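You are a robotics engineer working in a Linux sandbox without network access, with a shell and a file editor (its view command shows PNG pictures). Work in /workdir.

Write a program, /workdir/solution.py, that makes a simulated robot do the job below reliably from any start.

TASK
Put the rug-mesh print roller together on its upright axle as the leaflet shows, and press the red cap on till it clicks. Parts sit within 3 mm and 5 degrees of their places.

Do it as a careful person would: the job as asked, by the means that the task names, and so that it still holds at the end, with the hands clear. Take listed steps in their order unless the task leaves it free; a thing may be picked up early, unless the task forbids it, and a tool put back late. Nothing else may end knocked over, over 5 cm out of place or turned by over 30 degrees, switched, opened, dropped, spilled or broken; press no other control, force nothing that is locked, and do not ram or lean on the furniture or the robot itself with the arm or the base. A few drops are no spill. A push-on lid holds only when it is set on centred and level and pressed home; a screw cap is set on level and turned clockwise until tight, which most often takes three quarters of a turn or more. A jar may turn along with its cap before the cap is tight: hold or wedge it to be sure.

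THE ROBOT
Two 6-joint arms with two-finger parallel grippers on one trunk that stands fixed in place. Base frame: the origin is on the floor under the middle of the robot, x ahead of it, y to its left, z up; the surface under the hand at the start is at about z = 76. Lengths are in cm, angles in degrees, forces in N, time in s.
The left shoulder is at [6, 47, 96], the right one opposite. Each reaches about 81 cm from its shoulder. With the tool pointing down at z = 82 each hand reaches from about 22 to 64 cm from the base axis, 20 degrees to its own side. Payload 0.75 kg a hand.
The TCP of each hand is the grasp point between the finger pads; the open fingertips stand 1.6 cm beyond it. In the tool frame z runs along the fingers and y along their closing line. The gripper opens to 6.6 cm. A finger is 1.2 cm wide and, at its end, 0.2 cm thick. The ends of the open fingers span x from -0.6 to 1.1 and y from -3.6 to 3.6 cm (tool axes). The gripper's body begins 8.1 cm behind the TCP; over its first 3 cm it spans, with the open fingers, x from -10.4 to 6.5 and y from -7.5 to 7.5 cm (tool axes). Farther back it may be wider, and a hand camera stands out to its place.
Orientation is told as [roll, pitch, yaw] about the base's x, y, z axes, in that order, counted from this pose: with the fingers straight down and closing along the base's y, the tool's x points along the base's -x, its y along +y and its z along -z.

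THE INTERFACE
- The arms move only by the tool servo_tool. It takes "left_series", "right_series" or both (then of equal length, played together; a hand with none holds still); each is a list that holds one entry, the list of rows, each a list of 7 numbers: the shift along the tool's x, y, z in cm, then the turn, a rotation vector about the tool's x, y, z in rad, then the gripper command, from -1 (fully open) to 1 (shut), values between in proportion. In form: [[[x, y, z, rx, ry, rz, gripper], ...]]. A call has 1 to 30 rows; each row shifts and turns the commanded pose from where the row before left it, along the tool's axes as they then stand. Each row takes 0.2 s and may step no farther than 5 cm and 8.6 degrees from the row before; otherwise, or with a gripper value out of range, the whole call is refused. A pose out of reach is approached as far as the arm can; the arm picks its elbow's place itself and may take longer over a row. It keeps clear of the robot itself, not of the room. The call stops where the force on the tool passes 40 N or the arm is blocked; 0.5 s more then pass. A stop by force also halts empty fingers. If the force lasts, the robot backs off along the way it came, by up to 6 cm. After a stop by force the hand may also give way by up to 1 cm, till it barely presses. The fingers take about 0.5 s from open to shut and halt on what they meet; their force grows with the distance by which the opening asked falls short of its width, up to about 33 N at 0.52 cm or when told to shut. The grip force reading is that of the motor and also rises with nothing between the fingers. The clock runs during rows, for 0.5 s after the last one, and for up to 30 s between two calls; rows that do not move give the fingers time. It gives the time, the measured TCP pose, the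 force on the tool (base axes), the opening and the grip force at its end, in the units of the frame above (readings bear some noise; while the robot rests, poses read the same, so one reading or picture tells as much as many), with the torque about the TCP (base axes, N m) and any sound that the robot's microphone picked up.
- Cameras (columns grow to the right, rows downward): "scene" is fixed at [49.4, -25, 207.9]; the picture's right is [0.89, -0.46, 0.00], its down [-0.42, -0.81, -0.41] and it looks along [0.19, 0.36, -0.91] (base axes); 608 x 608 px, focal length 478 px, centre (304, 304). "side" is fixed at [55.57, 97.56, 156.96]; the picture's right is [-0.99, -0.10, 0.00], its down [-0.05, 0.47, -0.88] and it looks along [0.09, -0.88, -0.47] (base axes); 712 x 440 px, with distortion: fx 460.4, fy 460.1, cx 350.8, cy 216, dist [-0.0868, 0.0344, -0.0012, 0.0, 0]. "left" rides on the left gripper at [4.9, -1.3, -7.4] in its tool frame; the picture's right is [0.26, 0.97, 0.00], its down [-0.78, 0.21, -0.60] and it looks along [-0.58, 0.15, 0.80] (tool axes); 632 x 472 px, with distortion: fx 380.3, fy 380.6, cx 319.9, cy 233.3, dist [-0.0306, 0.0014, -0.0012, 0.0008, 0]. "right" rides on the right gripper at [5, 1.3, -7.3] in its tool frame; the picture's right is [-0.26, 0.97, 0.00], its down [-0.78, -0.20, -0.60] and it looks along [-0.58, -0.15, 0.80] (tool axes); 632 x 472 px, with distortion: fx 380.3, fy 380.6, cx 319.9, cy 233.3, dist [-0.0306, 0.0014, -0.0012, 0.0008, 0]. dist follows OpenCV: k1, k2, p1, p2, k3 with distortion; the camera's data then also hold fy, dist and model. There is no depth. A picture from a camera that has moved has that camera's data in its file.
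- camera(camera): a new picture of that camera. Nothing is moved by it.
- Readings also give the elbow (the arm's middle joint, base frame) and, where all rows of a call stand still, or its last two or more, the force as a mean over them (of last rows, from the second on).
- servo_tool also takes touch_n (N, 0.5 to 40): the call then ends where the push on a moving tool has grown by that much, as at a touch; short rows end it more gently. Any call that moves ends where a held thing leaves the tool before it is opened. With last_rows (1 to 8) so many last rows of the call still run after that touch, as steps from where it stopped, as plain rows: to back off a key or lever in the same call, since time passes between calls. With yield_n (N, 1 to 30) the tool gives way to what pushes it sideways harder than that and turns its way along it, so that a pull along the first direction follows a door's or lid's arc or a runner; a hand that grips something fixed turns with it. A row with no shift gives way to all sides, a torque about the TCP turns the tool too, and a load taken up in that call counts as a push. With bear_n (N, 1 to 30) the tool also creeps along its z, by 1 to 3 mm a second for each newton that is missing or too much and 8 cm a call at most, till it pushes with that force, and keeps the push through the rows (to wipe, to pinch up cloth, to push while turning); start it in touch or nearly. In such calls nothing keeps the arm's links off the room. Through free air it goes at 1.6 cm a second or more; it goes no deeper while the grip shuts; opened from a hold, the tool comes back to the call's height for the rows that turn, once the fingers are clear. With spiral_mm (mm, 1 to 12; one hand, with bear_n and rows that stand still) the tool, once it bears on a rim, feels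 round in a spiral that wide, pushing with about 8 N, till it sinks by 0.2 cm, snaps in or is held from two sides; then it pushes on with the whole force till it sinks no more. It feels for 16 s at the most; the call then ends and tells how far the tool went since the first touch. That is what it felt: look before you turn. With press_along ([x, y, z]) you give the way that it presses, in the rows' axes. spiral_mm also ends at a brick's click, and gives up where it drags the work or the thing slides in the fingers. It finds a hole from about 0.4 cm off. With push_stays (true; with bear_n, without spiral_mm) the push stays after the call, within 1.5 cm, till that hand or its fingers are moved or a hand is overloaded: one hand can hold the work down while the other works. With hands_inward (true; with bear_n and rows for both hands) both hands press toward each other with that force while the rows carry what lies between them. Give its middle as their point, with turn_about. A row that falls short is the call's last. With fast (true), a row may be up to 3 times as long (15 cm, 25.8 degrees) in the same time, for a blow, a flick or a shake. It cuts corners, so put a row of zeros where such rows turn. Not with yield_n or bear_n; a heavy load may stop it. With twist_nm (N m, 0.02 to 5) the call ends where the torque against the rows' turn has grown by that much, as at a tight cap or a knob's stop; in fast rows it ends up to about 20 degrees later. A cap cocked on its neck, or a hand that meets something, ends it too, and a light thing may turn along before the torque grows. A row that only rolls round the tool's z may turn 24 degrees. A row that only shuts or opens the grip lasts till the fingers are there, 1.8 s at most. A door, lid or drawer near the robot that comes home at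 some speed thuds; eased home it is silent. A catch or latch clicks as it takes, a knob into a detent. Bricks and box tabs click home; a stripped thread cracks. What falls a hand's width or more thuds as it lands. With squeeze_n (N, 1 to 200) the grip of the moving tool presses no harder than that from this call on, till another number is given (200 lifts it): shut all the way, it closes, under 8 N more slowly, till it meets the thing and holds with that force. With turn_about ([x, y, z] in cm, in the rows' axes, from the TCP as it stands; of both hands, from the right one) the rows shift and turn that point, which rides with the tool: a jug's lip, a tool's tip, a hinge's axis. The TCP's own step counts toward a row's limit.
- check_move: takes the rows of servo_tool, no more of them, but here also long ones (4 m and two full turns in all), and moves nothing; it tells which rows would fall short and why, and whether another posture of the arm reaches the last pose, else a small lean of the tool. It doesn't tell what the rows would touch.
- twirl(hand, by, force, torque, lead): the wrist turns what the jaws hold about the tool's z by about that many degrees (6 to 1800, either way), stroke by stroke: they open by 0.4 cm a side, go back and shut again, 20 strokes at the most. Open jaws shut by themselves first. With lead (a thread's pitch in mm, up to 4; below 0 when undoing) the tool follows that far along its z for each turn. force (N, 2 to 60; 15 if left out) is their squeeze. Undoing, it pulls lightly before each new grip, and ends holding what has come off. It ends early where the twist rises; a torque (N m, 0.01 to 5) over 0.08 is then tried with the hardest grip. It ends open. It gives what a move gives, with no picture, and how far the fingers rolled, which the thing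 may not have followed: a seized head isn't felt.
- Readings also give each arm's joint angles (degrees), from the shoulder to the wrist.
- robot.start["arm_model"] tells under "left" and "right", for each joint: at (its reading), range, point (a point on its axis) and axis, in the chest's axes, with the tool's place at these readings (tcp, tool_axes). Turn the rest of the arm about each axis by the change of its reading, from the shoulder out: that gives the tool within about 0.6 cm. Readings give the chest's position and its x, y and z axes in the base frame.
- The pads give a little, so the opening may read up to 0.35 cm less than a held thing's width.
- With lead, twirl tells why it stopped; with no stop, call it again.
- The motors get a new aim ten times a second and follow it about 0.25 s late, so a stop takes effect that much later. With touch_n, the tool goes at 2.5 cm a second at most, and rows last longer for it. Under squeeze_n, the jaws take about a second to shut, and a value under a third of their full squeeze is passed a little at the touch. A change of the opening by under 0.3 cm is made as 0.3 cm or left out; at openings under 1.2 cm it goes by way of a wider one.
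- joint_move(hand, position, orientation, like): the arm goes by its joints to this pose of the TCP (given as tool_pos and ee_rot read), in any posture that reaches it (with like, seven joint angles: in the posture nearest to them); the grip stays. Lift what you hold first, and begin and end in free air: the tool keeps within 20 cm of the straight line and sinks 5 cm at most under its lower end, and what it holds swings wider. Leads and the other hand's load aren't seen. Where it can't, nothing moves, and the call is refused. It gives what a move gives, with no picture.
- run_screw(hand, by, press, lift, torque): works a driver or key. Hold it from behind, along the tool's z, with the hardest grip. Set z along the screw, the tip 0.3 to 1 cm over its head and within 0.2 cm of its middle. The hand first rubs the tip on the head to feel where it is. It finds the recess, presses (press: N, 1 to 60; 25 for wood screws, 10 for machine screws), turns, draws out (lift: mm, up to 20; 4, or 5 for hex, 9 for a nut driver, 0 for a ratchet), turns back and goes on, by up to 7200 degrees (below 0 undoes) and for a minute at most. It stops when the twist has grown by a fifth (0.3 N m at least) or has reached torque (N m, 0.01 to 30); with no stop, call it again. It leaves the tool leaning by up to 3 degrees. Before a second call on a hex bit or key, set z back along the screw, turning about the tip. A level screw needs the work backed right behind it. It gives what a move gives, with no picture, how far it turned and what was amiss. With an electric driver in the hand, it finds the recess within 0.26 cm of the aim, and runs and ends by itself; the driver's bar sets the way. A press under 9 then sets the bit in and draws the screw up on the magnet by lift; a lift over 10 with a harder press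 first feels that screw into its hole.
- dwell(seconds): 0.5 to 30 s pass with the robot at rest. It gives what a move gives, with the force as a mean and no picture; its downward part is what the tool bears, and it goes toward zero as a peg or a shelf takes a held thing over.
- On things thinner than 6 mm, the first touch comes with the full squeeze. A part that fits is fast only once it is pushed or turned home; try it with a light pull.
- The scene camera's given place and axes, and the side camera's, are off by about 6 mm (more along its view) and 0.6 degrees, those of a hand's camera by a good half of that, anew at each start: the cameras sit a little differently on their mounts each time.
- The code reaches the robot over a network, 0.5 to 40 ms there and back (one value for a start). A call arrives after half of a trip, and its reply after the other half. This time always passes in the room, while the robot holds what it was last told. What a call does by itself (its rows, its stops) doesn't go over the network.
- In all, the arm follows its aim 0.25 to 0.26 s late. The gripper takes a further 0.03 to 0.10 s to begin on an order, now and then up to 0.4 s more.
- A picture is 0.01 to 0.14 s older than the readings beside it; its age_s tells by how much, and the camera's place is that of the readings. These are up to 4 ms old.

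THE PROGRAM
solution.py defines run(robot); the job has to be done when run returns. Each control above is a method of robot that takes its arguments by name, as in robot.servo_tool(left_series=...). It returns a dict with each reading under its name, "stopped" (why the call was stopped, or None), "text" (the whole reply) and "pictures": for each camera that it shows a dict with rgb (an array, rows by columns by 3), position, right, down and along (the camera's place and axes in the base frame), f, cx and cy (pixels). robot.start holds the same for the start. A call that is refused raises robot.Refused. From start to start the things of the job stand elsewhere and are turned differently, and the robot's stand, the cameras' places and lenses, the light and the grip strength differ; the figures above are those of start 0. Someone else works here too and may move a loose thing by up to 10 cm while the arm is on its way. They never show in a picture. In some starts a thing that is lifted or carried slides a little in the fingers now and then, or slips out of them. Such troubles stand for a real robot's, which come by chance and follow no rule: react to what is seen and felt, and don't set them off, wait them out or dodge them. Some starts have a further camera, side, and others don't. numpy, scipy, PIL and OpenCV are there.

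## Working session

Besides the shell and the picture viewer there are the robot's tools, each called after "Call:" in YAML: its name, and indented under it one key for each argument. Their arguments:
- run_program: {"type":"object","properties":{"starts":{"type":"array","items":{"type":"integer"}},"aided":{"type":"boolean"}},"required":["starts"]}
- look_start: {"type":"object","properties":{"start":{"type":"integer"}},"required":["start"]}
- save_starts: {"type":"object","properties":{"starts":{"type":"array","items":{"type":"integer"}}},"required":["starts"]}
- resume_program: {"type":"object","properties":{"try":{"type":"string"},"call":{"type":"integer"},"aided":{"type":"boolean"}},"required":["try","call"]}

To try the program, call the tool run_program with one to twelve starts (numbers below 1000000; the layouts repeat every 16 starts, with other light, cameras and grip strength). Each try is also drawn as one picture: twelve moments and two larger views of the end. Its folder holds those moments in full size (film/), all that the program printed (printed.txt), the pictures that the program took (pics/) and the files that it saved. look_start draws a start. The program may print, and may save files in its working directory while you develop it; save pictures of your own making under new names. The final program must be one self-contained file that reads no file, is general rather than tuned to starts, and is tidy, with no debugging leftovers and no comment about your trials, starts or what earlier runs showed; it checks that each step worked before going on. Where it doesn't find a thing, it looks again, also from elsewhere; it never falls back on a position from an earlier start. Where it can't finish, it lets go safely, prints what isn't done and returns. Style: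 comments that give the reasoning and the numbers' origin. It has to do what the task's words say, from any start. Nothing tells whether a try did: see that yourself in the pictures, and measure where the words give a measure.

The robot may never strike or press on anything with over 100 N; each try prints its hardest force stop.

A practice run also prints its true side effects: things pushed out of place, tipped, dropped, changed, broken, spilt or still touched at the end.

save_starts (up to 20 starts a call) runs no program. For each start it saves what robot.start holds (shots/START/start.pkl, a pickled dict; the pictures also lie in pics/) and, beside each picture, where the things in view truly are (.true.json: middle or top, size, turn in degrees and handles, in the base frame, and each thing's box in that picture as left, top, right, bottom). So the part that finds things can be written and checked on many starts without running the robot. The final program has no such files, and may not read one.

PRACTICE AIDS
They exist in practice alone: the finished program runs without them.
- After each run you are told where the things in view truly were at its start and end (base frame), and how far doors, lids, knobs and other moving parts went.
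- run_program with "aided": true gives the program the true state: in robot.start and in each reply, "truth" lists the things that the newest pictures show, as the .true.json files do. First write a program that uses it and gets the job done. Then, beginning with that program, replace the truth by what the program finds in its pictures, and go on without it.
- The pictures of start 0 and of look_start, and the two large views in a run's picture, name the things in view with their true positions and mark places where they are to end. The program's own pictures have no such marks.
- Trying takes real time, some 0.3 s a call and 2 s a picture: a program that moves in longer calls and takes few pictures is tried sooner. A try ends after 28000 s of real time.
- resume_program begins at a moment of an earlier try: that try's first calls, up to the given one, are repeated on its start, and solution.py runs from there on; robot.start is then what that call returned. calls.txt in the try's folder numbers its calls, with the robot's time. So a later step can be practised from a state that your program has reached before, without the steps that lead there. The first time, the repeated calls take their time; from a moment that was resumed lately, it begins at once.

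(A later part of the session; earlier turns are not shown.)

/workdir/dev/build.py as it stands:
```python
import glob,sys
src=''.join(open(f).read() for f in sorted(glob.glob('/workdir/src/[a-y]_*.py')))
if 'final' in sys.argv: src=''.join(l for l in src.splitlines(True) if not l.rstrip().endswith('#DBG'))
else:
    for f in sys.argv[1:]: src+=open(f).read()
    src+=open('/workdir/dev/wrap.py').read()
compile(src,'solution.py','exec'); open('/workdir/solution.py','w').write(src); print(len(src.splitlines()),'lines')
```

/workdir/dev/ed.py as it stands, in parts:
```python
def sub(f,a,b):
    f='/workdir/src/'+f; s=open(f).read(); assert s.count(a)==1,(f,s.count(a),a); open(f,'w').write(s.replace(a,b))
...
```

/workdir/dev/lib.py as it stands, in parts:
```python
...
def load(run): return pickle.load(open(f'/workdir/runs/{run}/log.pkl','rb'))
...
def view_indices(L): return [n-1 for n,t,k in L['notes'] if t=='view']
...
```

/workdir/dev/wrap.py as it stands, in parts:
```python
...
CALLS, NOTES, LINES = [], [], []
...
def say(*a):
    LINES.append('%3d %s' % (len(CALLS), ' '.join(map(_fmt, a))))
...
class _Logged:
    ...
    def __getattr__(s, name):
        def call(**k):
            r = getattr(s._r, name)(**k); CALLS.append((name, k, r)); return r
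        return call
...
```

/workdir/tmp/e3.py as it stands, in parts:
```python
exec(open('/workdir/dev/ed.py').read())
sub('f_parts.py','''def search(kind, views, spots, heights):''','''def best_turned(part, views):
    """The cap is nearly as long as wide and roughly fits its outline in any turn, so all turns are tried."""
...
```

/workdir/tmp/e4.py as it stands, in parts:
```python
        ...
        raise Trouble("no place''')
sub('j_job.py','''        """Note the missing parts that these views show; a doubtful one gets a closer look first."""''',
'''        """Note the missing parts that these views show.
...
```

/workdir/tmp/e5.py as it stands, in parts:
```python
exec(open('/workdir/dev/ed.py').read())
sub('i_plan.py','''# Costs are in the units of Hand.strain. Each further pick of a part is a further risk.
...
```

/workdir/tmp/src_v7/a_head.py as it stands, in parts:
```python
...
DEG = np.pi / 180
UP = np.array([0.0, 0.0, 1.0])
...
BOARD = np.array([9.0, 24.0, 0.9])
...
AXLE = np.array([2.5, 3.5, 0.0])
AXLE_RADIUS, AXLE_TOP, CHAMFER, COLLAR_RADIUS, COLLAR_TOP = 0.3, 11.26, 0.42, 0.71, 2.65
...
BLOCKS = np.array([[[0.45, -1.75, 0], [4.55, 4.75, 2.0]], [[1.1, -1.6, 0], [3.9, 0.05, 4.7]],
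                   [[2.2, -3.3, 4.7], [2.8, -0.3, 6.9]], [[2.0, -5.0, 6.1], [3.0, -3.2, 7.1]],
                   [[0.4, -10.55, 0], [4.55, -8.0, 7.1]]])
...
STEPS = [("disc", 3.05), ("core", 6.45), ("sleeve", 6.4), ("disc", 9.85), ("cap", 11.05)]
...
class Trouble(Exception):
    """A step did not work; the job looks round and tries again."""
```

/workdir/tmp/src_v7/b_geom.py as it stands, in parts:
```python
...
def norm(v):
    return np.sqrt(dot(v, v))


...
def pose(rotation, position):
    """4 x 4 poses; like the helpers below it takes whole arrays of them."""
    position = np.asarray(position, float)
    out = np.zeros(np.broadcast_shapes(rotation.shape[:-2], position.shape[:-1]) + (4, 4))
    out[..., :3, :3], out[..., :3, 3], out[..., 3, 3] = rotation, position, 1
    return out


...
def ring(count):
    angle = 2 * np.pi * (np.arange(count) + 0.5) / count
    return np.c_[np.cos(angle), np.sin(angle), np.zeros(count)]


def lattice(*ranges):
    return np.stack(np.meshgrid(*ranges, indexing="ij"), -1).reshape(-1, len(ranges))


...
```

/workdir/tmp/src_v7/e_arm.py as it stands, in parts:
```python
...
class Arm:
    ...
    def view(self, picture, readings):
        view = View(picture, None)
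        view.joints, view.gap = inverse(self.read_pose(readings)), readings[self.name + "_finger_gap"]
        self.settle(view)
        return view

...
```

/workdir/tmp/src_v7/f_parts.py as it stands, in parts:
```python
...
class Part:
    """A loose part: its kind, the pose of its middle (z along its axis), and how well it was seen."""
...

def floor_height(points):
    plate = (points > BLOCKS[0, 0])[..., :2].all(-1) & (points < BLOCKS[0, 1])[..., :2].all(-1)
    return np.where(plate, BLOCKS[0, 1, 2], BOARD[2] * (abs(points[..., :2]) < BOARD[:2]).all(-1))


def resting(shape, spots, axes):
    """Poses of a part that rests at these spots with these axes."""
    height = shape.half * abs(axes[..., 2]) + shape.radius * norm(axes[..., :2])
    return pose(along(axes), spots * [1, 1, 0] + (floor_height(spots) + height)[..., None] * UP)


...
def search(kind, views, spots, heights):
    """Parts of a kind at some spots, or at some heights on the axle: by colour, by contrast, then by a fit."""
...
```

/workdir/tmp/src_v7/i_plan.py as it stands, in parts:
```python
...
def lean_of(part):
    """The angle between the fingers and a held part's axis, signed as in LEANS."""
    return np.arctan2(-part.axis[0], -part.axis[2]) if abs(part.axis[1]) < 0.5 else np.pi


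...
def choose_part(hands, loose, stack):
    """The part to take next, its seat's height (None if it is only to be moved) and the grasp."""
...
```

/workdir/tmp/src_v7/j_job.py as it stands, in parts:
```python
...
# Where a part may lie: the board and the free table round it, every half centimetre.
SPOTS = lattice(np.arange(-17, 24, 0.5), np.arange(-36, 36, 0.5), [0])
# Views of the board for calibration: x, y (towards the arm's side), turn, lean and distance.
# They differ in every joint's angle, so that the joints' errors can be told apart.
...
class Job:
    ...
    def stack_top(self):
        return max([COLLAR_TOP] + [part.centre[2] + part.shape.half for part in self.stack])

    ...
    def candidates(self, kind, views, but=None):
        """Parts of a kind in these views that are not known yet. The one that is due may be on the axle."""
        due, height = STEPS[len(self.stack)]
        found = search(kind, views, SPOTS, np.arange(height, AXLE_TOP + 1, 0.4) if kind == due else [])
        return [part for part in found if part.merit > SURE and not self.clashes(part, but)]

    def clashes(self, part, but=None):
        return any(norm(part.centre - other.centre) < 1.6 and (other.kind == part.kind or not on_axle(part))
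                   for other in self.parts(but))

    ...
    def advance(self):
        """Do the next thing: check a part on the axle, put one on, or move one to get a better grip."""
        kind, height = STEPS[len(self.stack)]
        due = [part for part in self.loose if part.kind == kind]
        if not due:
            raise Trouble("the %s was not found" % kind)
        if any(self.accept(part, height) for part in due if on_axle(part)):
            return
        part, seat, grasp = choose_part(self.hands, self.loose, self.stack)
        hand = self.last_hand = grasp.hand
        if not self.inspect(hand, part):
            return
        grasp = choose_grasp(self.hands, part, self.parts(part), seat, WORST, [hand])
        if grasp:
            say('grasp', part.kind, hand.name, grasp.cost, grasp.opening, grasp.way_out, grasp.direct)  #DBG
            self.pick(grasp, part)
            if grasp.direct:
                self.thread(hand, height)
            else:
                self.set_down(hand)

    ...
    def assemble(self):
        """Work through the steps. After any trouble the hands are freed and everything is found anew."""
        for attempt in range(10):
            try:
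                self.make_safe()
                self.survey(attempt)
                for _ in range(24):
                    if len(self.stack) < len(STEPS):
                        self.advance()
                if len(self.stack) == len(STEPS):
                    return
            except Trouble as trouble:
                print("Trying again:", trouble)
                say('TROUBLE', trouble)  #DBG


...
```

View /workdir/tmp/a.png

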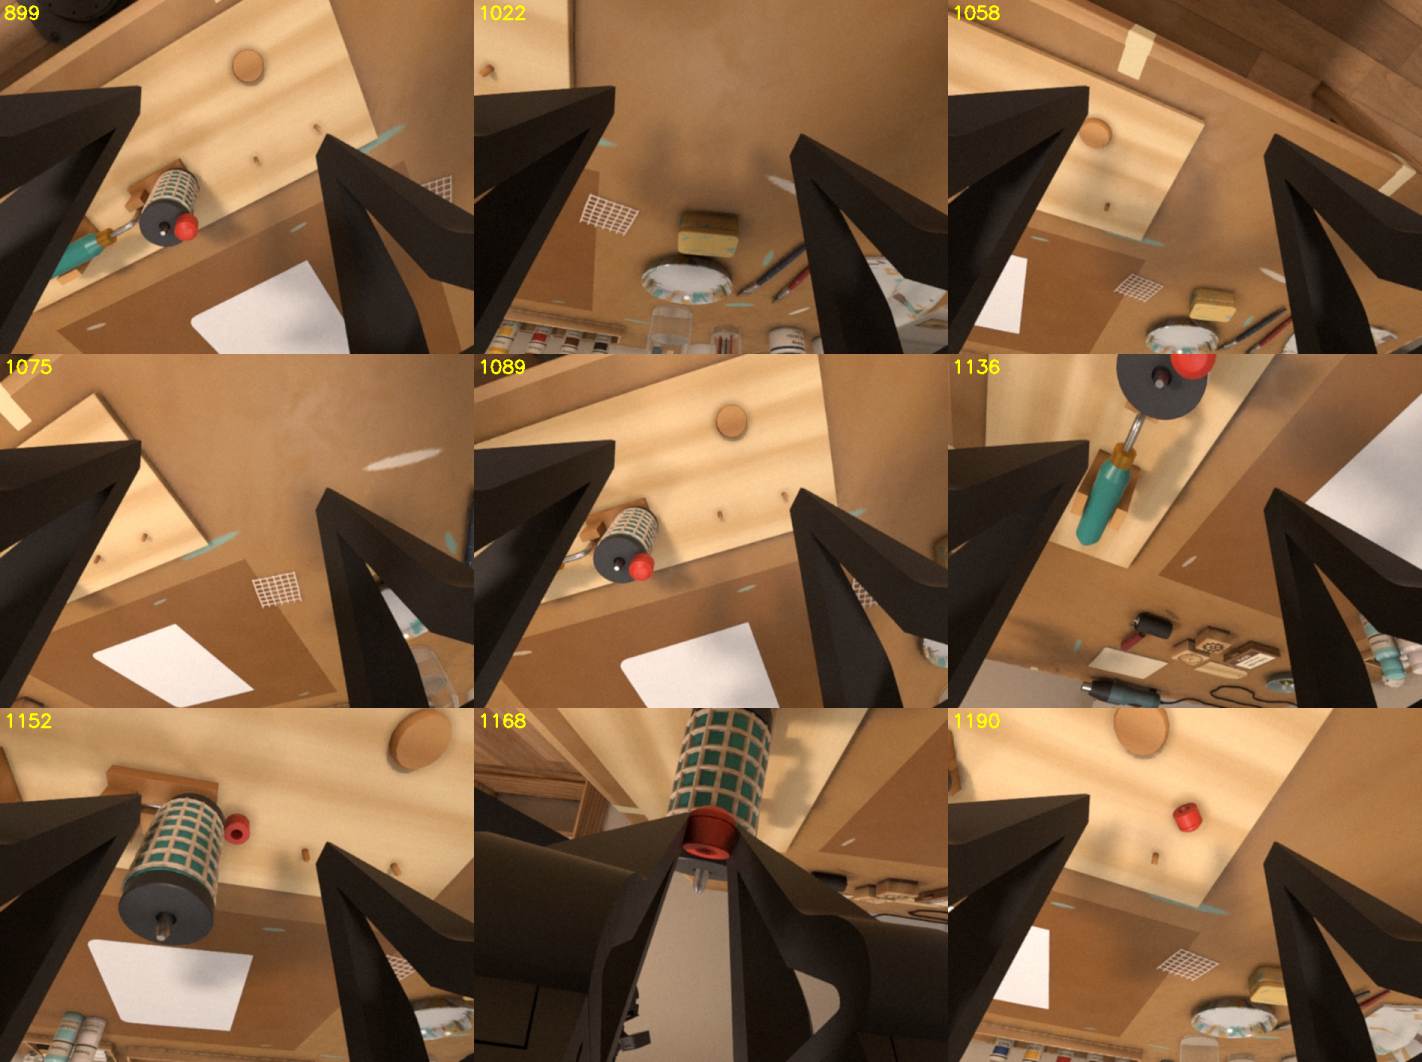

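```bash
cd /workdir && cat > tmp/e1.py <<'E'
exec(open('/workdir/dev/ed.py').read())
sub('f_parts.py','''def floor_height(points):
    plate = (points > BLOCKS[0, 0])[..., :2].all(-1) & (points < BLOCKS[0, 1])[..., :2].all(-1)
    return np.where(plate, BLOCKS[0, 1, 2], BOARD[2] * (abs(points[..., :2]) < BOARD[:2]).all(-1))
''','''def grounded(places):
    """The points over these x and y on the table, the board or the fixture's plate."""
    plate = (places > BLOCKS[0, 0, :2]).all(-1) & (places < BLOCKS[0, 1, :2]).all(-1)
    return np.c_[places, np.where(plate, BLOCKS[0, 1, 2], BOARD[2] * (abs(places) < BOARD[:2]).all(-1))]
''')
sub('f_parts.py','''spots * [1, 1, 0] + (floor_height(spots) + height)[..., None] * UP)''','''spots + height[..., None] * UP)''')
sub('j_job.py','''SPOTS = lattice(np.arange(-17, 24, 0.5), np.arange(-36, 36, 0.5), [0])
''','''SPOTS = grounded(lattice(np.arange(-17, 24, 0.5), np.arange(-36, 36, 0.5)))
# The cap alone is small enough to come to rest on the upper disc too, beside the axle or leaning on it.
LEDGE = AXLE + np.vstack([0.6 * ring(8), 1.2 * ring(16), 1.7 * ring(24)])
''')
sub('j_job.py','''        found = search(kind, views, SPOTS, np.arange(height, AXLE_TOP + 1, 0.4) if kind == due else [])
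''','''        spots = np.vstack([SPOTS, LEDGE + self.stack_top() * UP]) if kind == due == "cap" else SPOTS
        found = search(kind, views, spots, np.arange(height, AXLE_TOP + 1, 0.4) if kind == due else [])
''')
sub('j_job.py','''    def clashes(self, part, but=None):
        return any(norm(part.centre - other.centre) < 1.6 and''','''    def clashes(self, part, but=None):
        """Whether a known part is already there. Off the axle no two middles come closer than 1.6 cm."""
        return any(norm(part.centre - other.centre) < 1.4 and''')
sub('j_job.py','''            raise Trouble("the %s was not found" % kind)
''','''            raise Lost("the %s was not found" % kind)
''')
sub('j_job.py','''        for attempt in range(10):
            try:
''','''        fruitless = 0
        for attempt in range(10):
            try:
''')
sub('j_job.py','''                print("Trying again:", trouble)
                say('TROUBLE', trouble)  #DBG
''','''                print("Trouble:", trouble)
                say('TROUBLE', trouble)  #DBG
                # Three surveys in a row have used up all the sides to look from.
                fruitless = fruitless + 1 if isinstance(trouble, Lost) else 0
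                if fruitless == 3:
                    return
''')
sub('a_head.py','''    """A step did not work; the job looks round and tries again."""
''','''    """A step did not work; the job looks round and tries again."""


class Lost(Trouble):
    """The part that is due is nowhere to be seen."""
''')
E
python tmp/e1.py && grep -n "floor_height" -r src dev | head; cat dev/capv.py | head -30; grep -n "DROP\|TROUBLE\|stock\|board" runs/017_start419/notes.txt | head -30 | cut -c1-200
```

```text
exec(open('/workdir/dev/lib.py').read())
L=load(sys.argv[1]); c=np.array(eval(sys.argv[2])); ims=[]
for n in sys.argv[3:]:
    v=view_of(L,int(n)-1)
    if v.note['held']: p=v.pixels(placed(v.tool,v.note['held'][1][None,:3,3]))[0]
    else: p=v.pixels(c[None])[0]
    im=crop(v,p,55,3,gain=235); cv2.putText(im,n,(5,25),0,.8,(255,255,0),2); ims.append(im)
save('/workdir/tmp/a.png',grid(ims,4))
1:  5 board [40.44 -5.06 76.00] 0.99
6: 54 stock (core [-1.59 9.18 3.93] [0.00 0.00 1.00] 0.94) (disc [-4.10 1.18 1.33] [0.02 -0.00 1.00] 0.92) (cap [-7.39 -14.74 1.63] [-0.01 0.01 1.00] 0.91) (disc [-6.00 20.20 1.32] [0.00 0.01 1.00] 0.
60:239 DROP sleeve hover [-1.72 6.61 17.14]
61:241 TROUBLE test drop
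62:246 board [40.44 -5.06 76.00] 0.99
67:296 stock (cap [-7.41 -14.73 1.62] [-0.02 0.02 1.00] 0.94) (disc [-4.10 1.20 1.31] [0.01 0.00 1.00] 0.90) (sleeve [-1.75 6.60 3.90] [-0.00 0.00 1.00] 0.75)
125:480 DROP cap hover [1.15 4.54 14.53]
126:482 TROUBLE test drop
127:487 board [40.44 -5.07 76.00] 0.99
132:537 stock
133:543 stock
134:550 stock
139:582 stock
141:595 stock
142:601 stock
143:608 stock
144:615 stock
149:647 stock
150:653 stock
151:659 stock
156:691 stock
157:691 TROUBLE the cap was not found
158:696 board [40.44 -5.07 76.00] 0.99
163:745 stock
165:758 stock (cap [6.01 -14.75 1.64] [-0.93 -0.35 0.09] 0.58)
167:765 TROUBLE the cap is not where it was
168:770 board [40.44 -5.07 76.00] 0.99
173:819 stock
176:838 stock
177:844 stock
```

```bash
cd /workdir && cat > dev/ledge.py <<'E'
exec(open('/workdir/dev/lib.py').read())
run=sys.argv[1]; L=load(run); lines=open(f'/workdir/runs/{run}/notes.txt').read().split('\n')
k=[i for i,l in enumerate(lines) if 'DROP cap' in l][0]
a=int(lines[k].split()[0]); b=[int(l.split()[0]) for l in lines[k:] if ' stock' in l][0]
idx=[i for i in view_indices(L) if a<i<b]
notes={n-1:q for n,t,q in L['notes'] if t=='view'}
class R: start=L['start']
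job=Job(R)
for h in job.hands:
    later=[q for n,t,q in L['notes'] if t=='view' and q['hand']==h.name and n>b][0]
    h.board,h.errors,h.board_hue=later['board'],later['errors'],later['hue']
H={h.name:h for h in job.hands}
views=[H[notes[i]['hand']].view(L['calls'][i][2]['pictures'][notes[i]['hand']],notes[i]['readings']) for i in idx]
del L
job.stack=[Part(k,pose(np.eye(3),AXLE+z*UP)) for k,z in STEPS[:4]]
t=time.time(); found=job.candidates('cap',views); say(run,len(views),time.time()-t,*[(p.centre-AXLE,p.axis,p.merit) for p in found])
job.loose=found[:1]; part,seat,g=choose_part(job.hands,job.loose,job.stack)
say(seat,g.hand.name,g.cost,g.opening,g.way_out,g.direct,lean_of(Part('cap',inv(g.tool)@part.frame))/DEG,time.time()-t)
E
for r in 419 424 427 430; do python dev/ledge.py 017_start$r; done
```

```text
017_start419 16 3.35 ([-1.37 1.12 10.96] [-0.01 0.01 1.00] 0.76) ([-1.42 1.03 10.79] [-0.76 -0.64 -0.06] 0.66) ([-1.36 1.15 10.91] [0.60 0.80 -0.04] 0.62) ([-1.40 1.20 10.77] [-0.63 0.77 -0.11] 0.60) ([-1.36 1.11 10.68] [0.06 0.05 -1.00] 0.59) ([-1.31 1.04 10.84] [0.63 -0.78 -0.02] 0.58)
11.05 left 0.24 3.10 [0.00 0.00 1.00] True 30.00 3.57
017_start424 16 3.41 ([-1.46 0.76 11.00] [-0.08 -0.02 1.00] 0.76) ([-1.51 0.72 10.79] [-1.00 0.09 0.04] 0.64) ([-1.42 0.80 10.92] [0.26 0.96 -0.08] 0.60) ([-1.44 0.67 10.83] [-0.30 -0.95 0.00] 0.60) ([-1.40 0.72 10.90] [0.99 -0.13 -0.06] 0.59) ([-1.43 0.77 10.71] [0.06 -0.00 -1.00] 0.59)
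11.05 left 0.18 3.10 [0.00 0.00 1.00] True 30.00 3.64
017_start427 16 4.74 ([0.95 1.29 11.02] [-0.03 0.02 1.00] 0.76) ([0.88 1.37 10.88] [-0.37 0.93 -0.05] 0.63) ([0.82 1.25 10.92] [-0.97 0.01 0.23] 0.63) ([1.00 1.23 10.93] [0.64 -0.77 0.01] 0.60) ([0.95 1.30 10.77] [0.00 0.06 -1.00] 0.59) ([0.99 1.33 10.93] [0.67 0.74 -0.08] 0.58)
11.05 left 0.62 3.10 [0.00 0.00 1.00] True 14.00 5.10
017_start430 16 4.63 ([-1.04 0.97 11.01] [0.03 0.03 1.00] 0.78) ([-1.03 1.00 10.95] [0.34 0.94 -0.06] 0.63) ([-1.14 0.94 10.85] [-0.97 0.22 0.06] 0.62) ([-1.03 0.98 10.72] [0.09 0.05 -0.99] 0.60) ([-0.98 0.92 10.89] [0.78 -0.61 -0.12] 0.59) ([-1.00 0.93 10.95] [0.99 0.14 -0.06] 0.58)
11.05 left 0.24 3.10 [0.00 0.00 1.00] True 30.00 4.93
```

```bash
cd /workdir && python - <<'E'
s=open('dev/wrap.py').read()
s=s.replace("r = getattr(s._r, name)(**k); CALLS.append((name, k, r)); return r","r = getattr(s._r, name)(**k); CALLS.append((name, k, r if len(CALLS) < 900 else {a: b for a, b in r.items() if a != 'pictures'})); return r")
open('dev/wrap.py','w').write(s)
E
rm -f runs/017_start4{19,24}/log.pkl; python dev/build.py dev/drop.py
```

```text
1898 lines
```

Call:
run_program:
  starts: [419,420,422,427,428,430]

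```text
start 419: the program ran to its end; ended at 2527 s after 2631 calls; force stops 0; side effects: none; picture: runs/018_start419/film.png
truly, at the start (base frame, cm): roller end disc middle [35.5, 15.2, 77.3], turned -90.0 degrees; wooden roller core middle [39.9, 4.2, 79.9], turned -61.0 degrees; mesh roller sleeve middle [36.8, -11.7, 79.9], turned -142.0 degrees; roller end disc middle [37.4, -3.8, 77.3], turned 65.0 degrees; red axle cap middle [34.1, -19.7, 77.6], turned 174.0 degrees; roller frame middle [44.0, -9.8, 82.0], turned -90.0 degrees; roller project board middle [41.5, -5.0, 79.5], turned -90.0 degrees
truly, at the end (base frame, cm): roller end disc middle [44.0, -1.6, 79.1], turned -90.0 degrees; wooden roller core middle [44.0, -1.6, 82.5], turned -53.0 degrees; mesh roller sleeve middle [44.1, -1.7, 82.5], turned -132.0 degrees; roller end disc middle [44.0, -1.6, 85.9], turned 75.0 degrees; red axle cap middle [44.0, -1.6, 87.1], turned -149.0 degrees; roller frame middle [44.0, -9.9, 82.0], turned -90.0 degrees; sponge middle [59.5, 34.0, 77.4]; brayer roller middle [60.0, -41.5, 77.5], turned to 0.3 degrees (shut 0.0, open 360.0); brayer middle [59.5, -48.1, 77.1], turned 86.0 degrees; roller project board middle [41.5, -5.1, 79.5], turned -90.0 degrees
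truly, parts that move: brayer roller turns from 0 (shut) to 360 (open) degrees: 0.3 at the start, 0.3 to 0.3 on the way, 0.3 at the end; white paint flip lid turns from 0 (shut) to 160 (open) degrees: -0 at the start, -0 to -0 on the way, -0 at the end; teal paint flip lid turns from 0 (shut) to 160 (open) degrees: -0 at the start, -0 to -0 on the way, -0 at the end; sepia ink pad lid turns from 0 (shut) to 170 (open) degrees: -0 at the start, -0 to -0 on the way, -0 at the end
test drop sleeve hover
Trouble: test drop
test drop cap hover
Trouble: test drop
Trouble: the cap did not go on the axle
Trouble: the cap did not go on the axle
Trouble: the cap did not go on the axle
The roller is together and its cap has clicked.
2631 calls 2631 pics 506 real 5083.61 cpu 227.79

start 420: the program ran to its end; ended at 944 s after 784 calls; force stops 1, the hardest at 41 N; side effects: none; picture: runs/018_start420/film.png
truly, at the start (base frame, cm): roller end disc middle [50.4, 6.9, 77.3], turned -134.0 degrees; wooden roller core middle [52.2, -8.6, 79.0], turned -139.0 degrees; mesh roller sleeve middle [52.3, 20.0, 79.0], turned -56.0 degrees; roller end disc middle [30.8, 4.0, 76.9], turned 95.0 degrees; red axle cap middle [33.6, -4.1, 77.6], turned 90.0 degrees; roller frame middle [44.0, -9.8, 82.0], turned -90.0 degrees; roller project board middle [41.5, -5.0, 79.5], turned -90.0 degrees; rug grip mesh middle [61.9, 22.6, 76.1], its own corners [[59.6, 25.9, 76.1], [58.5, 20.4, 76.1], [64.6, 19.2, 76.1], [65.7, 24.7, 76.1]], 100% lying open; sponge middle [59.5, 34.0, 77.4]
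truly, at the end (base frame, cm): roller end disc middle [40.2, 1.1, 85.9], turned 178.0 degrees; wooden roller core middle [40.2, 1.0, 82.5], turned -180.0 degrees; mesh roller sleeve middle [40.2, 1.0, 82.5], turned -102.0 degrees; roller end disc middle [40.1, 1.0, 79.1], turned -2.0 degrees; red axle cap middle [40.2, 1.1, 87.1], turned -23.0 degrees; roller frame middle [40.5, -7.3, 82.0], turned -87.0 degrees; sponge middle [59.5, 34.0, 77.4]; brayer roller middle [60.0, -41.5, 77.5], turned to 0.3 degrees (shut 0.0, open 360.0); brayer middle [59.5, -48.1, 77.1], turned 86.0 degrees
truly, parts that move: brayer roller turns from 0 (shut) to 360 (open) degrees: 0.3 at the start, 0.3 to 0.3 on the way, 0.3 at the end; teal paint flip lid turns from 0 (shut) to 160 (open) degrees: -0 at the start, -0 to -0 on the way, -0 at the end; white paint flip lid turns from 0 (shut) to 160 (open) degrees: -0 at the start, -0 to -0 on the way, -0 at the end
test drop core hover
Trouble: test drop
test drop cap hover
Trouble: test drop
Trouble: the left arm: stopped in row 17 (left hand): the force on the tool passed its limit at 41 N (the readings are from after the stop); the commanded pose is now the measured one
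The roller is together and its cap has clicked.
784 calls 784 pics 162 real 1506.69 cpu 130.52

start 422: the program ran to its end; ended at 3139 s after 3366 calls; force stops 0; side effects: none; picture: runs/018_start422/film.png
truly, at the start (base frame, cm): roller end disc middle [47.5, 6.0, 76.4], turned 69.0 degrees; wooden roller core middle [35.3, 11.7, 79.9], turned 92.0 degrees; mesh roller sleeve middle [44.7, -7.7, 79.9], turned 28.0 degrees; roller end disc middle [30.8, 5.9, 77.3], turned -15.0 degrees; red axle cap middle [29.3, -18.4, 77.6], turned -29.0 degrees; roller frame middle [39.0, -4.8, 82.0], turned -90.0 degrees; roller project board middle [36.5, 0.0, 79.5], turned -90.0 degrees
truly, at the end (base frame, cm): roller end disc middle [39.0, 3.5, 79.1], turned 37.0 degrees; wooden roller core middle [38.9, 3.5, 82.5], turned -117.0 degrees; mesh roller sleeve middle [38.9, 3.4, 82.4], turned 63.0 degrees; roller end disc middle [38.8, 3.5, 85.9], turned 7.0 degrees; red axle cap middle [30.6, -6.3, 77.6], turned 97.0 degrees; sponge middle [54.5, 39.0, 77.4]; brayer roller middle [55.0, -36.5, 77.5], turned to 0.3 degrees (shut 0.0, open 360.0); roller frame middle [39.0, -4.9, 82.0], turned -89.0 degrees; brayer middle [54.5, -43.1, 77.1], turned 86.0 degrees; rug grip mesh middle [56.9, 27.6, 76.1], its own corners [[54.6, 30.9, 76.1], [53.5, 25.5, 76.1], [59.6, 24.2, 76.1], [60.7, 29.7, 76.1]], 100% lying open
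truly, parts that move: brayer roller turns from 0 (shut) to 360 (open) degrees: 0.3 at the start, 0.3 to 0.3 on the way, 0.3 at the end; white paint flip lid turns from 0 (shut) to 160 (open) degrees: -0 at the start, -0 to -0 on the way, -0 at the end; teal paint flip lid turns from 0 (shut) to 160 (open) degrees: -0 at the start, -0 to -0 on the way, -0 at the end
Trouble: the left arm: stopped in row 5 (left hand): the held thing left the tool; the commanded pose is now the measured one
test drop core hover
Trouble: test drop
Trouble: the cap is not where it was
test drop cap hover
Trouble: test drop
Trouble: the cap did not go on the axle
Trouble: the cap did not go on the axle
Trouble: the cap did not go on the axle
Trouble: the cap did not go on the axle
Trouble: the cap did not go on the axle
Trouble: the cap did not go on the axle
Not on the axle: cap
3366 calls 3366 pics 685 real 6399.09 cpu 294.68

start 427: the program ran to its end; ended at 837 s after 688 calls; force stops 0; side effects: none; picture: runs/018_start427/film.png
truly, at the start (base frame, cm): roller end disc middle [31.4, 19.4, 77.0], turned -103.0 degrees; wooden roller core middle [39.8, 4.0, 79.9], turned 175.0 degrees; mesh roller sleeve middle [33.3, -9.7, 79.9], turned -72.0 degrees; roller end disc middle [38.2, 13.3, 77.3], turned 151.0 degrees; red axle cap middle [31.0, -15.8, 76.7], turned -180.0 degrees; roller frame middle [44.0, 0.2, 82.0], turned -90.0 degrees; roller project board middle [41.5, 5.0, 79.5], turned -90.0 degrees
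truly, at the end (base frame, cm): roller end disc middle [44.2, 8.5, 85.9], turned -5.0 degrees; wooden roller core middle [44.1, 8.5, 82.5], turned 53.0 degrees; mesh roller sleeve middle [44.1, 8.4, 82.5], turned -50.0 degrees; roller end disc middle [44.0, 8.5, 79.1], turned 115.0 degrees; red axle cap middle [44.2, 8.4, 87.1], turned 125.0 degrees; sponge middle [59.5, 44.0, 77.4]; brayer middle [59.5, -38.1, 77.1], turned 86.0 degrees; brayer roller middle [60.0, -31.5, 77.5], turned to 0.3 degrees (shut 0.0, open 360.0)
truly, parts that move: brayer roller turns from 0 (shut) to 360 (open) degrees: 0.3 at the start, 0.3 to 0.3 on the way, 0.3 at the end; white paint flip lid turns from 0 (shut) to 160 (open) degrees: -0 at the start, -0 to -0 on the way, -0 at the end
test drop core hover
Trouble: test drop
test drop cap hover
Trouble: test drop
The roller is together and its cap has clicked.
688 calls 688 pics 135 real 1205.26 cpu 104.61

start 428: the program ran to its end; ended at 850 s after 708 calls; force stops 0; side effects: none; picture: runs/018_start428/film.png
truly, at the start (base frame, cm): roller end disc middle [35.6, 17.0, 76.9], turned -24.0 degrees; wooden roller core middle [54.3, 14.5, 79.9], turned -94.0 degrees; mesh roller sleeve middle [38.7, 7.5, 79.9], turned 74.0 degrees; roller end disc middle [38.5, -15.4, 76.9], turned -60.0 degrees; red axle cap middle [35.9, 1.0, 76.7], turned 77.0 degrees; roller frame middle [49.0, 5.2, 82.0], turned -90.0 degrees; roller project board middle [46.5, 10.0, 79.5], turned -90.0 degrees; brayer roller middle [65.0, -26.5, 77.5], turned to 0.3 degrees (shut 0.0, open 360.0)
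truly, at the end (base frame, cm): roller end disc middle [49.0, 13.6, 79.1], turned 96.0 degrees; wooden roller core middle [49.0, 13.5, 82.5], turned -34.0 degrees; mesh roller sleeve middle [49.0, 13.5, 82.5], turned 85.0 degrees; roller end disc middle [49.0, 13.5, 85.9], turned 53.0 degrees; red axle cap middle [48.9, 13.6, 87.1], turned 172.0 degrees; roller project board middle [46.5, 10.0, 79.5], turned -90.0 degrees
truly, parts that move: brayer roller turns from 0 (shut) to 360 (open) degrees: 0.3 at the start, 0.3 to 0.3 on the way, 0.3 at the end; white paint flip lid turns from 0 (shut) to 160 (open) degrees: -0 at the start, -0 to -0 on the way, -0 at the end; teal paint flip lid turns from 0 (shut) to 160 (open) degrees: -0 at the start, -0 to -0 on the way, -0 at the end
test drop core hover
Trouble: test drop
test drop cap hover
Trouble: test drop
The roller is together and its cap has clicked.
708 calls 708 pics 137 real 1201.88 cpu 114.51

start 430: the program ran to its end; ended at 911 s after 746 calls; force stops 0; side effects: none; picture: runs/018_start430/film.png
truly, at the start (base frame, cm): roller end disc middle [30.8, 15.2, 76.9], turned -36.0 degrees; wooden roller core middle [39.8, -13.3, 79.9], turned -177.0 degrees; mesh roller sleeve middle [48.7, 17.7, 79.9], turned 121.0 degrees; roller end disc middle [38.2, -2.2, 77.3], turned 161.0 degrees; red axle cap middle [31.1, -9.6, 76.8], turned 94.0 degrees; roller frame middle [44.0, -9.8, 82.0], turned -90.0 degrees; roller project board middle [41.5, -5.0, 79.5], turned -90.0 degrees; rug grip mesh middle [61.9, 22.6, 76.1], its own corners [[59.6, 25.9, 76.1], [58.5, 20.5, 76.1], [64.6, 19.2, 76.1], [65.7, 24.7, 76.1]], 100% lying open; sponge middle [59.5, 34.0, 77.4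]
truly, at the end (base frame, cm): roller end disc middle [44.0, -1.4, 79.1], turned 50.0 degrees; wooden roller core middle [44.1, -1.4, 82.5], turned -84.0 degrees; mesh roller sleeve middle [44.0, -1.4, 82.5], turned 106.0 degrees; roller end disc middle [44.1, -1.4, 85.9], turned 177.0 degrees; red axle cap middle [44.1, -1.4, 87.1], turned 36.0 degrees; roller frame middle [44.0, -9.7, 82.0], turned -90.0 degrees; sponge middle [59.5, 34.0, 77.4]; brayer roller middle [60.0, -41.5, 77.5], turned to 0.3 degrees (shut 0.0, open 360.0); roller project board middle [41.5, -5.0, 79.5], turned -90.0 degrees; brayer middle [59.5, -48.1, 77.1], turned 86.0 degrees
truly, parts that move: brayer roller turns from 0 (shut) to 360 (open) degrees: 0.3 at the start, 0.3 to 0.3 on the way, 0.3 at the end
test drop core carry
Trouble: test drop
Trouble: the disc is not where it was
test drop cap hover
Trouble: test drop
The roller is together and its cap has clicked.
746 calls 746 pics 151 real 1284.04 cpu 120.74
```

```bash
cd /workdir && awk '/DROP cap/{f=1} f' runs/018_start420/notes.txt | cut -c1-220 | head -70
```

```text
483 DROP cap hover [1.37 4.32 14.19]
485 TROUBLE test drop
490 board [42.07 -4.68 76.00] 0.97
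505 cal left [0.98 0.94 0.92 0.96 0.95 0.79]
514 cal left [0.98 0.94 0.92 0.96 0.94 0.78 0.89 0.82 0.68] tip [2.56 3.53 11.25] 0.66
531 cal right [0.98 0.98 0.99 0.95 0.83 0.70]
540 cal right [0.98 0.98 0.99 0.95 0.84 0.70 0.71 0.93 0.79] tip [2.54 3.58 11.26] 0.80
540 stock (cap [1.36 4.39 10.98] [-0.03 0.02 1.00] 0.71)
547 inspect left cap [1.27 4.30 10.75] [-0.98 0.10 0.15] (0.57 0.57 0.58 0.55 0.55)
547 grasp cap left 3.77 3.10 [0.00 0.00 1.00] True
553 pregrasp [0.06 -0.03 -0.01] 0.51
558 at grip [0.03 0.04 -0.02] [0.15 -0.69 0.86]
559 gap 1.55 33.20
564 hold cap [-0.02 -0.00 1.71] moved [0.01 -0.00 0.24] 41.21 -0.05 0.19 (0.36) 1.55
567 hold cap [-0.04 -0.00 1.72] moved [-0.02 -0.00 0.01] 41.21 -0.05 0.38 (0.40) 1.55
567 hover 0.47 0.00 [-0.45 0.04] [0.00 0.00 0.00]
568 sight [0.00 -1.50 0.00 0.00] 1.00
570 hold cap [-0.04 -0.00 1.72] moved [-0.00 0.00 -0.01] 41.20 -0.05 0.38 (0.44) 1.55
571 sight [0.00 1.50 0.00 0.00] 1.00
573 hold cap [0.48 -0.02 0.81] moved [0.53 -0.02 -0.91] -137.20 -0.03 0.38 (0.41 0.55) 1.55
573 mouth [2.83 3.53 11.27] 0.53
579 hold cap [0.49 -0.02 0.80] moved [0.00 0.00 -0.00] -137.21 -0.04 0.35 (0.41) 1.55
585 poised [0.55 -0.04 0.52]
588 hold cap [0.47 -0.02 0.82] moved [-0.02 0.00 0.02] -137.21 -0.04 0.35 (0.37) 1.55
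593 poised [0.32 -0.02 0.52]
596 hold cap [0.46 -0.01 0.83] moved [-0.01 0.00 0.01] -137.22 -0.04 0.35 (0.39) 1.55
601 poised [0.56 -0.03 0.50]
606 hold cap [0.48 -0.01 0.82] moved [0.02 0.00 -0.01] -137.22 -0.04 0.30 (0.32) 1.55
606 sunk [-0.60 0.10 -0.70] (3.80 -5.70 9.30)
606 set down [-3.00 10.50 1.60] [-0.00 -0.00 -1.00] 2.87
607 TROUBLE the left arm: stopped in row 17 (left hand): the force on the tool passed its limit at 41 N (the readings are from after the stop); the commanded pose is now the measured one
609 set down [-3.00 10.50 1.60] [-0.00 -0.00 -1.00] 2.87
612 hold cap [0.09 -0.01 0.93] moved [-0.38 0.00 0.10] -90.25 0.00 0.07 (0.35 0.61 0.62) 1.57
612 set down [-4.50 10.50 1.75] [0.71 0.71 0.00] 0.67
615 hold cap [0.09 -0.01 0.93] moved [-0.00 0.00 0.01] -90.25 0.01 0.70 (0.70) 1.55
625 board [38.39 -2.28 76.00] 0.96
641 cal left [0.98 0.95 0.91 0.96 0.92 0.80]
650 cal left [0.98 0.94 0.90 0.96 0.91 0.78 0.93 0.81 0.68] tip [2.81 3.45 11.25] 0.72
666 cal right [0.98 0.99 0.92 0.98 0.91 0.78]
675 cal right [0.98 0.99 0.92 0.98 0.91 0.79 0.74 0.91 0.81] tip [2.82 3.48 11.24] 0.78
675 stock (cap [0.07 6.81 1.71] [0.74 0.68 0.02] 0.89)
682 inspect left cap [0.05 6.86 1.74] [0.74 0.67 0.02] (0.80 0.80 0.68 0.67 0.67 0.63 0.58 0.56)
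682 grasp cap left 12.48 2.40 [0.45 0.53 0.72] False
687 pregrasp [0.00 0.02 -0.05] 0.80
692 at grip [-0.06 -0.03 -0.04] [-0.67 0.11 -0.25]
693 gap 1.57 33.10
698 hold cap [0.15 0.00 1.39] moved [0.05 0.00 -0.02] 44.79 0.01 0.72 (0.73) 1.57
698 set down [-3.00 10.50 1.60] [0.00 0.00 1.00] 2.76
702 hold cap [0.09 0.02 1.57] moved [-0.06 0.01 0.18] 46.06 -0.01 0.52 (0.67) 1.57
719 inspect left cap [-2.81 10.51 1.54] [-0.01 0.02 1.00] (0.87 0.88 0.88 0.70 0.68 0.67 0.58 0.56)
719 grasp cap left 1.09 3.10 [0.00 0.00 1.00] True
724 pregrasp [-0.04 0.04 0.06] 0.78
730 at grip [0.04 0.03 0.01] [-0.38 0.75 -0.24]
731 gap 1.57 33.50
736 hold cap [-0.09 0.01 1.33] moved [-0.07 0.01 0.00] 13.26 -0.01 0.59 (0.64) 1.57
739 hold cap [-0.08 0.01 1.32] moved [0.00 0.00 -0.01] 13.26 -0.01 0.68 (0.72) 1.57
739 hover 0.46 0.00 [-0.36 -0.17] [0.00 0.00 0.00]
740 sight [0.00 -1.50 0.00 0.00] 1.00
742 hold cap [-0.08 0.01 1.31] moved [0.00 0.00 -0.01] 13.27 -0.02 0.69 (0.72) 1.57
743 sight [0.00 1.50 0.00 0.00] 1.00
745 hold cap [-0.07 0.01 1.30] moved [0.01 0.00 -0.01] 13.27 -0.02 0.66 (0.69) 1.57
745 mouth [2.80 3.48 11.25] 0.67
751 hold cap [-0.08 0.01 1.30] moved [-0.01 -0.00 0.00] 13.28 -0.02 0.71 (0.71) 1.57
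756 poised [0.02 0.03 -0.11]
763 hold cap [-0.09 0.01 1.30] moved [-0.01 0.00 0.00] 13.28 -0.02 0.63 (0.66) 1.57
763 sunk [-0.03 0.01 0.79] (5.70 -9.20 3.50)
765 press 5 [0.07 -0.05 -0.03] (4.70 -7.40 5.90) None
766 press 10 [-0.00 0.05 -0.15] (-6.30 7.50 8.00) snap
769 hold cap [-0.10 0.01 1.31] moved [-0.01 -0.00 0.01] 13.29 -0.01 0.62 (0.55) 1.57
781 inspect left cap [2.62 3.56 11.02] [-0.00 -0.00 1.00] (0.71 0.73 0.72 0.55)
```

```bash
cd /workdir && awk '/DROP cap/{f=1} f' runs/018_start419/notes.txt | cut -c1-200 | head -75
```

```text
492 DROP cap hover [1.00 4.78 14.53]
494 TROUBLE test drop
499 board [40.40 -5.11 76.00] 0.99
514 cal left [0.97 0.94 0.91 0.95 0.95 0.76]
523 cal left [0.97 0.94 0.90 0.96 0.95 0.74 0.90 0.84 0.66] tip [2.60 3.51 11.28] 0.72
540 cal right [0.98 0.98 0.99 0.95 0.84 0.69]
549 cal right [0.98 0.98 0.99 0.94 0.83 0.66 0.70 0.90 0.81] tip [2.62 3.49 11.29] 0.81
549 stock (cap [-0.14 5.94 1.95] [0.01 -0.01 1.00] 0.93)
556 inspect left cap [-0.11 5.93 1.90] [0.02 -0.01 1.00] (0.85 0.85 0.85 0.82 0.64 0.54 0.53 0.53)
556 grasp cap left 0.54 3.10 [0.00 0.00 1.00] True
561 pregrasp [0.01 0.04 0.09] 0.80
567 at grip [0.03 -0.06 0.18] [0.02 0.48 -0.49]
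568 gap 1.57 27.90
573 hold cap [-0.09 0.00 1.31] moved [-0.05 0.00 0.02] 29.60 -0.01 0.63 (0.48) 1.57
576 hold cap [-0.07 0.00 1.31] moved [0.01 -0.00 0.00] 29.60 -0.00 0.54 (0.63) 1.57
576 hover 0.12 0.00 [0.50 0.27] [0.00 0.00 0.00]
577 sight [0.00 -1.50 0.00 0.00] 1.00
579 hold cap [-0.08 0.00 1.32] moved [-0.00 -0.00 0.01] 29.60 0.00 0.55 (0.62) 1.57
580 sight [0.00 1.50 0.00 0.00] 1.00
582 hold cap [-0.08 0.00 1.33] moved [-0.00 -0.00 0.01] 29.60 0.01 0.56 (0.62) 1.57
582 mouth [2.57 3.51 11.28] 0.72
588 hold cap [-0.10 0.00 1.35] moved [-0.02 0.00 0.01] 29.59 0.01 0.52 (0.60) 1.57
591 poised [0.13 0.05 0.05]
594 hold cap [-0.10 0.01 1.36] moved [0.00 0.00 0.01] 29.59 0.01 0.53 (0.60) 1.57
598 poised [0.02 -0.02 0.09]
604 hold cap [-0.10 0.01 1.36] moved [0.00 -0.00 0.01] 29.59 0.01 0.54 (0.63) 1.57
604 sunk [-0.34 0.31 -0.22] (3.80 -5.80 6.80)
607 hold cap [-0.09 0.01 1.37] moved [0.00 -0.00 0.01] 29.59 0.01 0.58 (0.62) 1.57
607 hover 0.12 0.00 [-0.20 -0.12] [0.00 0.00 0.00]
608 sight [0.00 -1.50 0.00 0.00] 1.00
610 hold cap [-0.10 0.01 1.38] moved [-0.00 0.00 0.01] 29.59 0.01 0.59 (0.62) 1.57
611 sight [0.00 1.50 0.00 0.00] 1.00
613 hold cap [-0.10 0.01 1.39] moved [-0.00 0.00 0.01] 29.59 0.02 0.59 (0.62) 1.57
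613 mouth [2.36 3.48 11.29] 0.76
619 hold cap [-0.11 0.01 1.40] moved [-0.00 -0.00 0.01] 29.60 0.02 0.56 (0.60) 1.57
623 poised [-0.02 -0.03 0.10]
629 hold cap [-0.12 0.01 1.41] moved [-0.01 0.00 0.01] 29.59 0.02 0.57 (0.61) 1.57
629 sunk [-0.33 0.25 -0.20] (2.90 -3.70 6.50)
632 hold cap [-0.11 0.01 1.42] moved [0.01 0.00 0.00] 29.60 0.02 0.60 (0.62) 1.57
632 hover 0.12 0.00 [-0.09 0.40] [0.00 0.00 0.00]
633 sight [0.00 -1.50 0.00 0.00] 1.00
635 hold cap [-0.12 0.01 1.43] moved [-0.00 0.00 0.01] 29.60 0.02 0.60 (0.62) 1.57
636 sight [0.00 1.50 0.00 0.00] 1.00
638 hold cap [-0.12 0.01 1.43] moved [-0.00 0.00 0.01] 29.60 0.02 0.61 (0.63) 1.57
638 mouth [2.64 3.46 11.27] 0.76
644 hold cap [-0.13 0.01 1.45] moved [-0.01 0.00 0.01] 29.61 0.02 0.58 (0.61) 1.57
649 poised [0.05 0.03 -0.01]
655 hold cap [-0.13 0.01 1.45] moved [-0.00 0.00 0.01] 29.61 0.03 0.58 (0.64) 1.57
655 sunk [-0.28 0.38 -0.15] (4.00 -5.50 5.20)
658 hold cap [-0.13 0.01 1.46] moved [0.00 0.00 0.00] 29.61 0.03 0.61 (0.62) 1.57
658 hover 0.11 0.00 [-0.12 0.20] [0.11 0.11 0.00]
659 sight [0.00 -1.50 0.00 0.00] 1.00
661 hold cap [-0.13 0.02 1.46] moved [-0.00 0.00 0.01] 29.62 0.03 0.62 (0.63) 1.57
662 sight [0.00 1.50 0.00 0.00] 1.00
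664 hold cap [-0.13 0.02 1.47] moved [-0.00 0.00 0.01] 29.62 0.02 0.62 (0.63) 1.57
664 mouth [2.62 3.46 11.27] 0.73
670 hold cap [-0.14 0.02 1.48] moved [-0.01 0.00 0.01] 29.63 0.02 0.59 (0.60) 1.57
674 poised [0.09 0.00 0.15]
677 hold cap [-0.14 0.02 1.49] moved [-0.00 0.00 0.01] 29.63 0.02 0.59 (0.61) 1.57
681 poised [0.02 -0.02 0.03]
687 hold cap [-0.15 0.02 1.50] moved [-0.00 -0.00 0.01] 29.63 0.02 0.60 (0.63) 1.57
687 sunk [-0.24 0.15 -0.16] (-7.10 9.10 3.20)
690 hold cap [-0.14 0.02 1.50] moved [0.01 0.00 0.00] 29.64 0.02 0.62 (0.63) 1.57
690 hover 0.11 0.00 [-0.18 -0.01] [-0.11 0.11 0.00]
691 sight [0.00 -1.50 0.00 0.00] 1.00
693 hold cap [-0.14 0.02 1.50] moved [0.00 -0.00 0.00] 29.64 0.02 0.62 (0.63) 1.57
694 sight [0.00 1.50 0.00 0.00] 1.00
696 hold cap [-0.15 0.02 1.51] moved [-0.00 0.00 0.01] 29.65 0.02 0.62 (0.63) 1.57
696 mouth [2.71 3.47 11.29] 0.75
702 hold cap [-0.16 0.02 1.51] moved [-0.01 0.00 0.01] 29.65 0.01 0.60 (0.61) 1.57
706 poised [0.02 -0.03 -0.08]
711 hold cap [-0.16 0.02 1.52] moved [-0.01 0.00 0.01] 29.65 0.02 0.60 (0.59) 1.57
711 sunk [-0.19 0.33 -0.11] (2.30 -4.60 7.40)
714 hold cap [-0.15 0.02 1.52] moved [0.01 0.00 -0.00] 29.66 0.02 0.62 (0.64) 1.57
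714 hover 0.11 0.00 [0.10 0.08] [-0.11 -0.11 0.00]
```

```bash
cd /workdir && grep camera runs/018_start420/calls.txt | awk '$1>540 && $1<616 {printf "%s ", $1}'; echo; python dev/capv.py 018_start420 "[1.3,4.35,10.95]" $(grep camera runs/018_start420/calls.txt | awk '$1>540 && $1<616 {printf "%s ", $1}')
```

```text
544 547 553 564 567 570 573 579 588 596 606 612 615 
```

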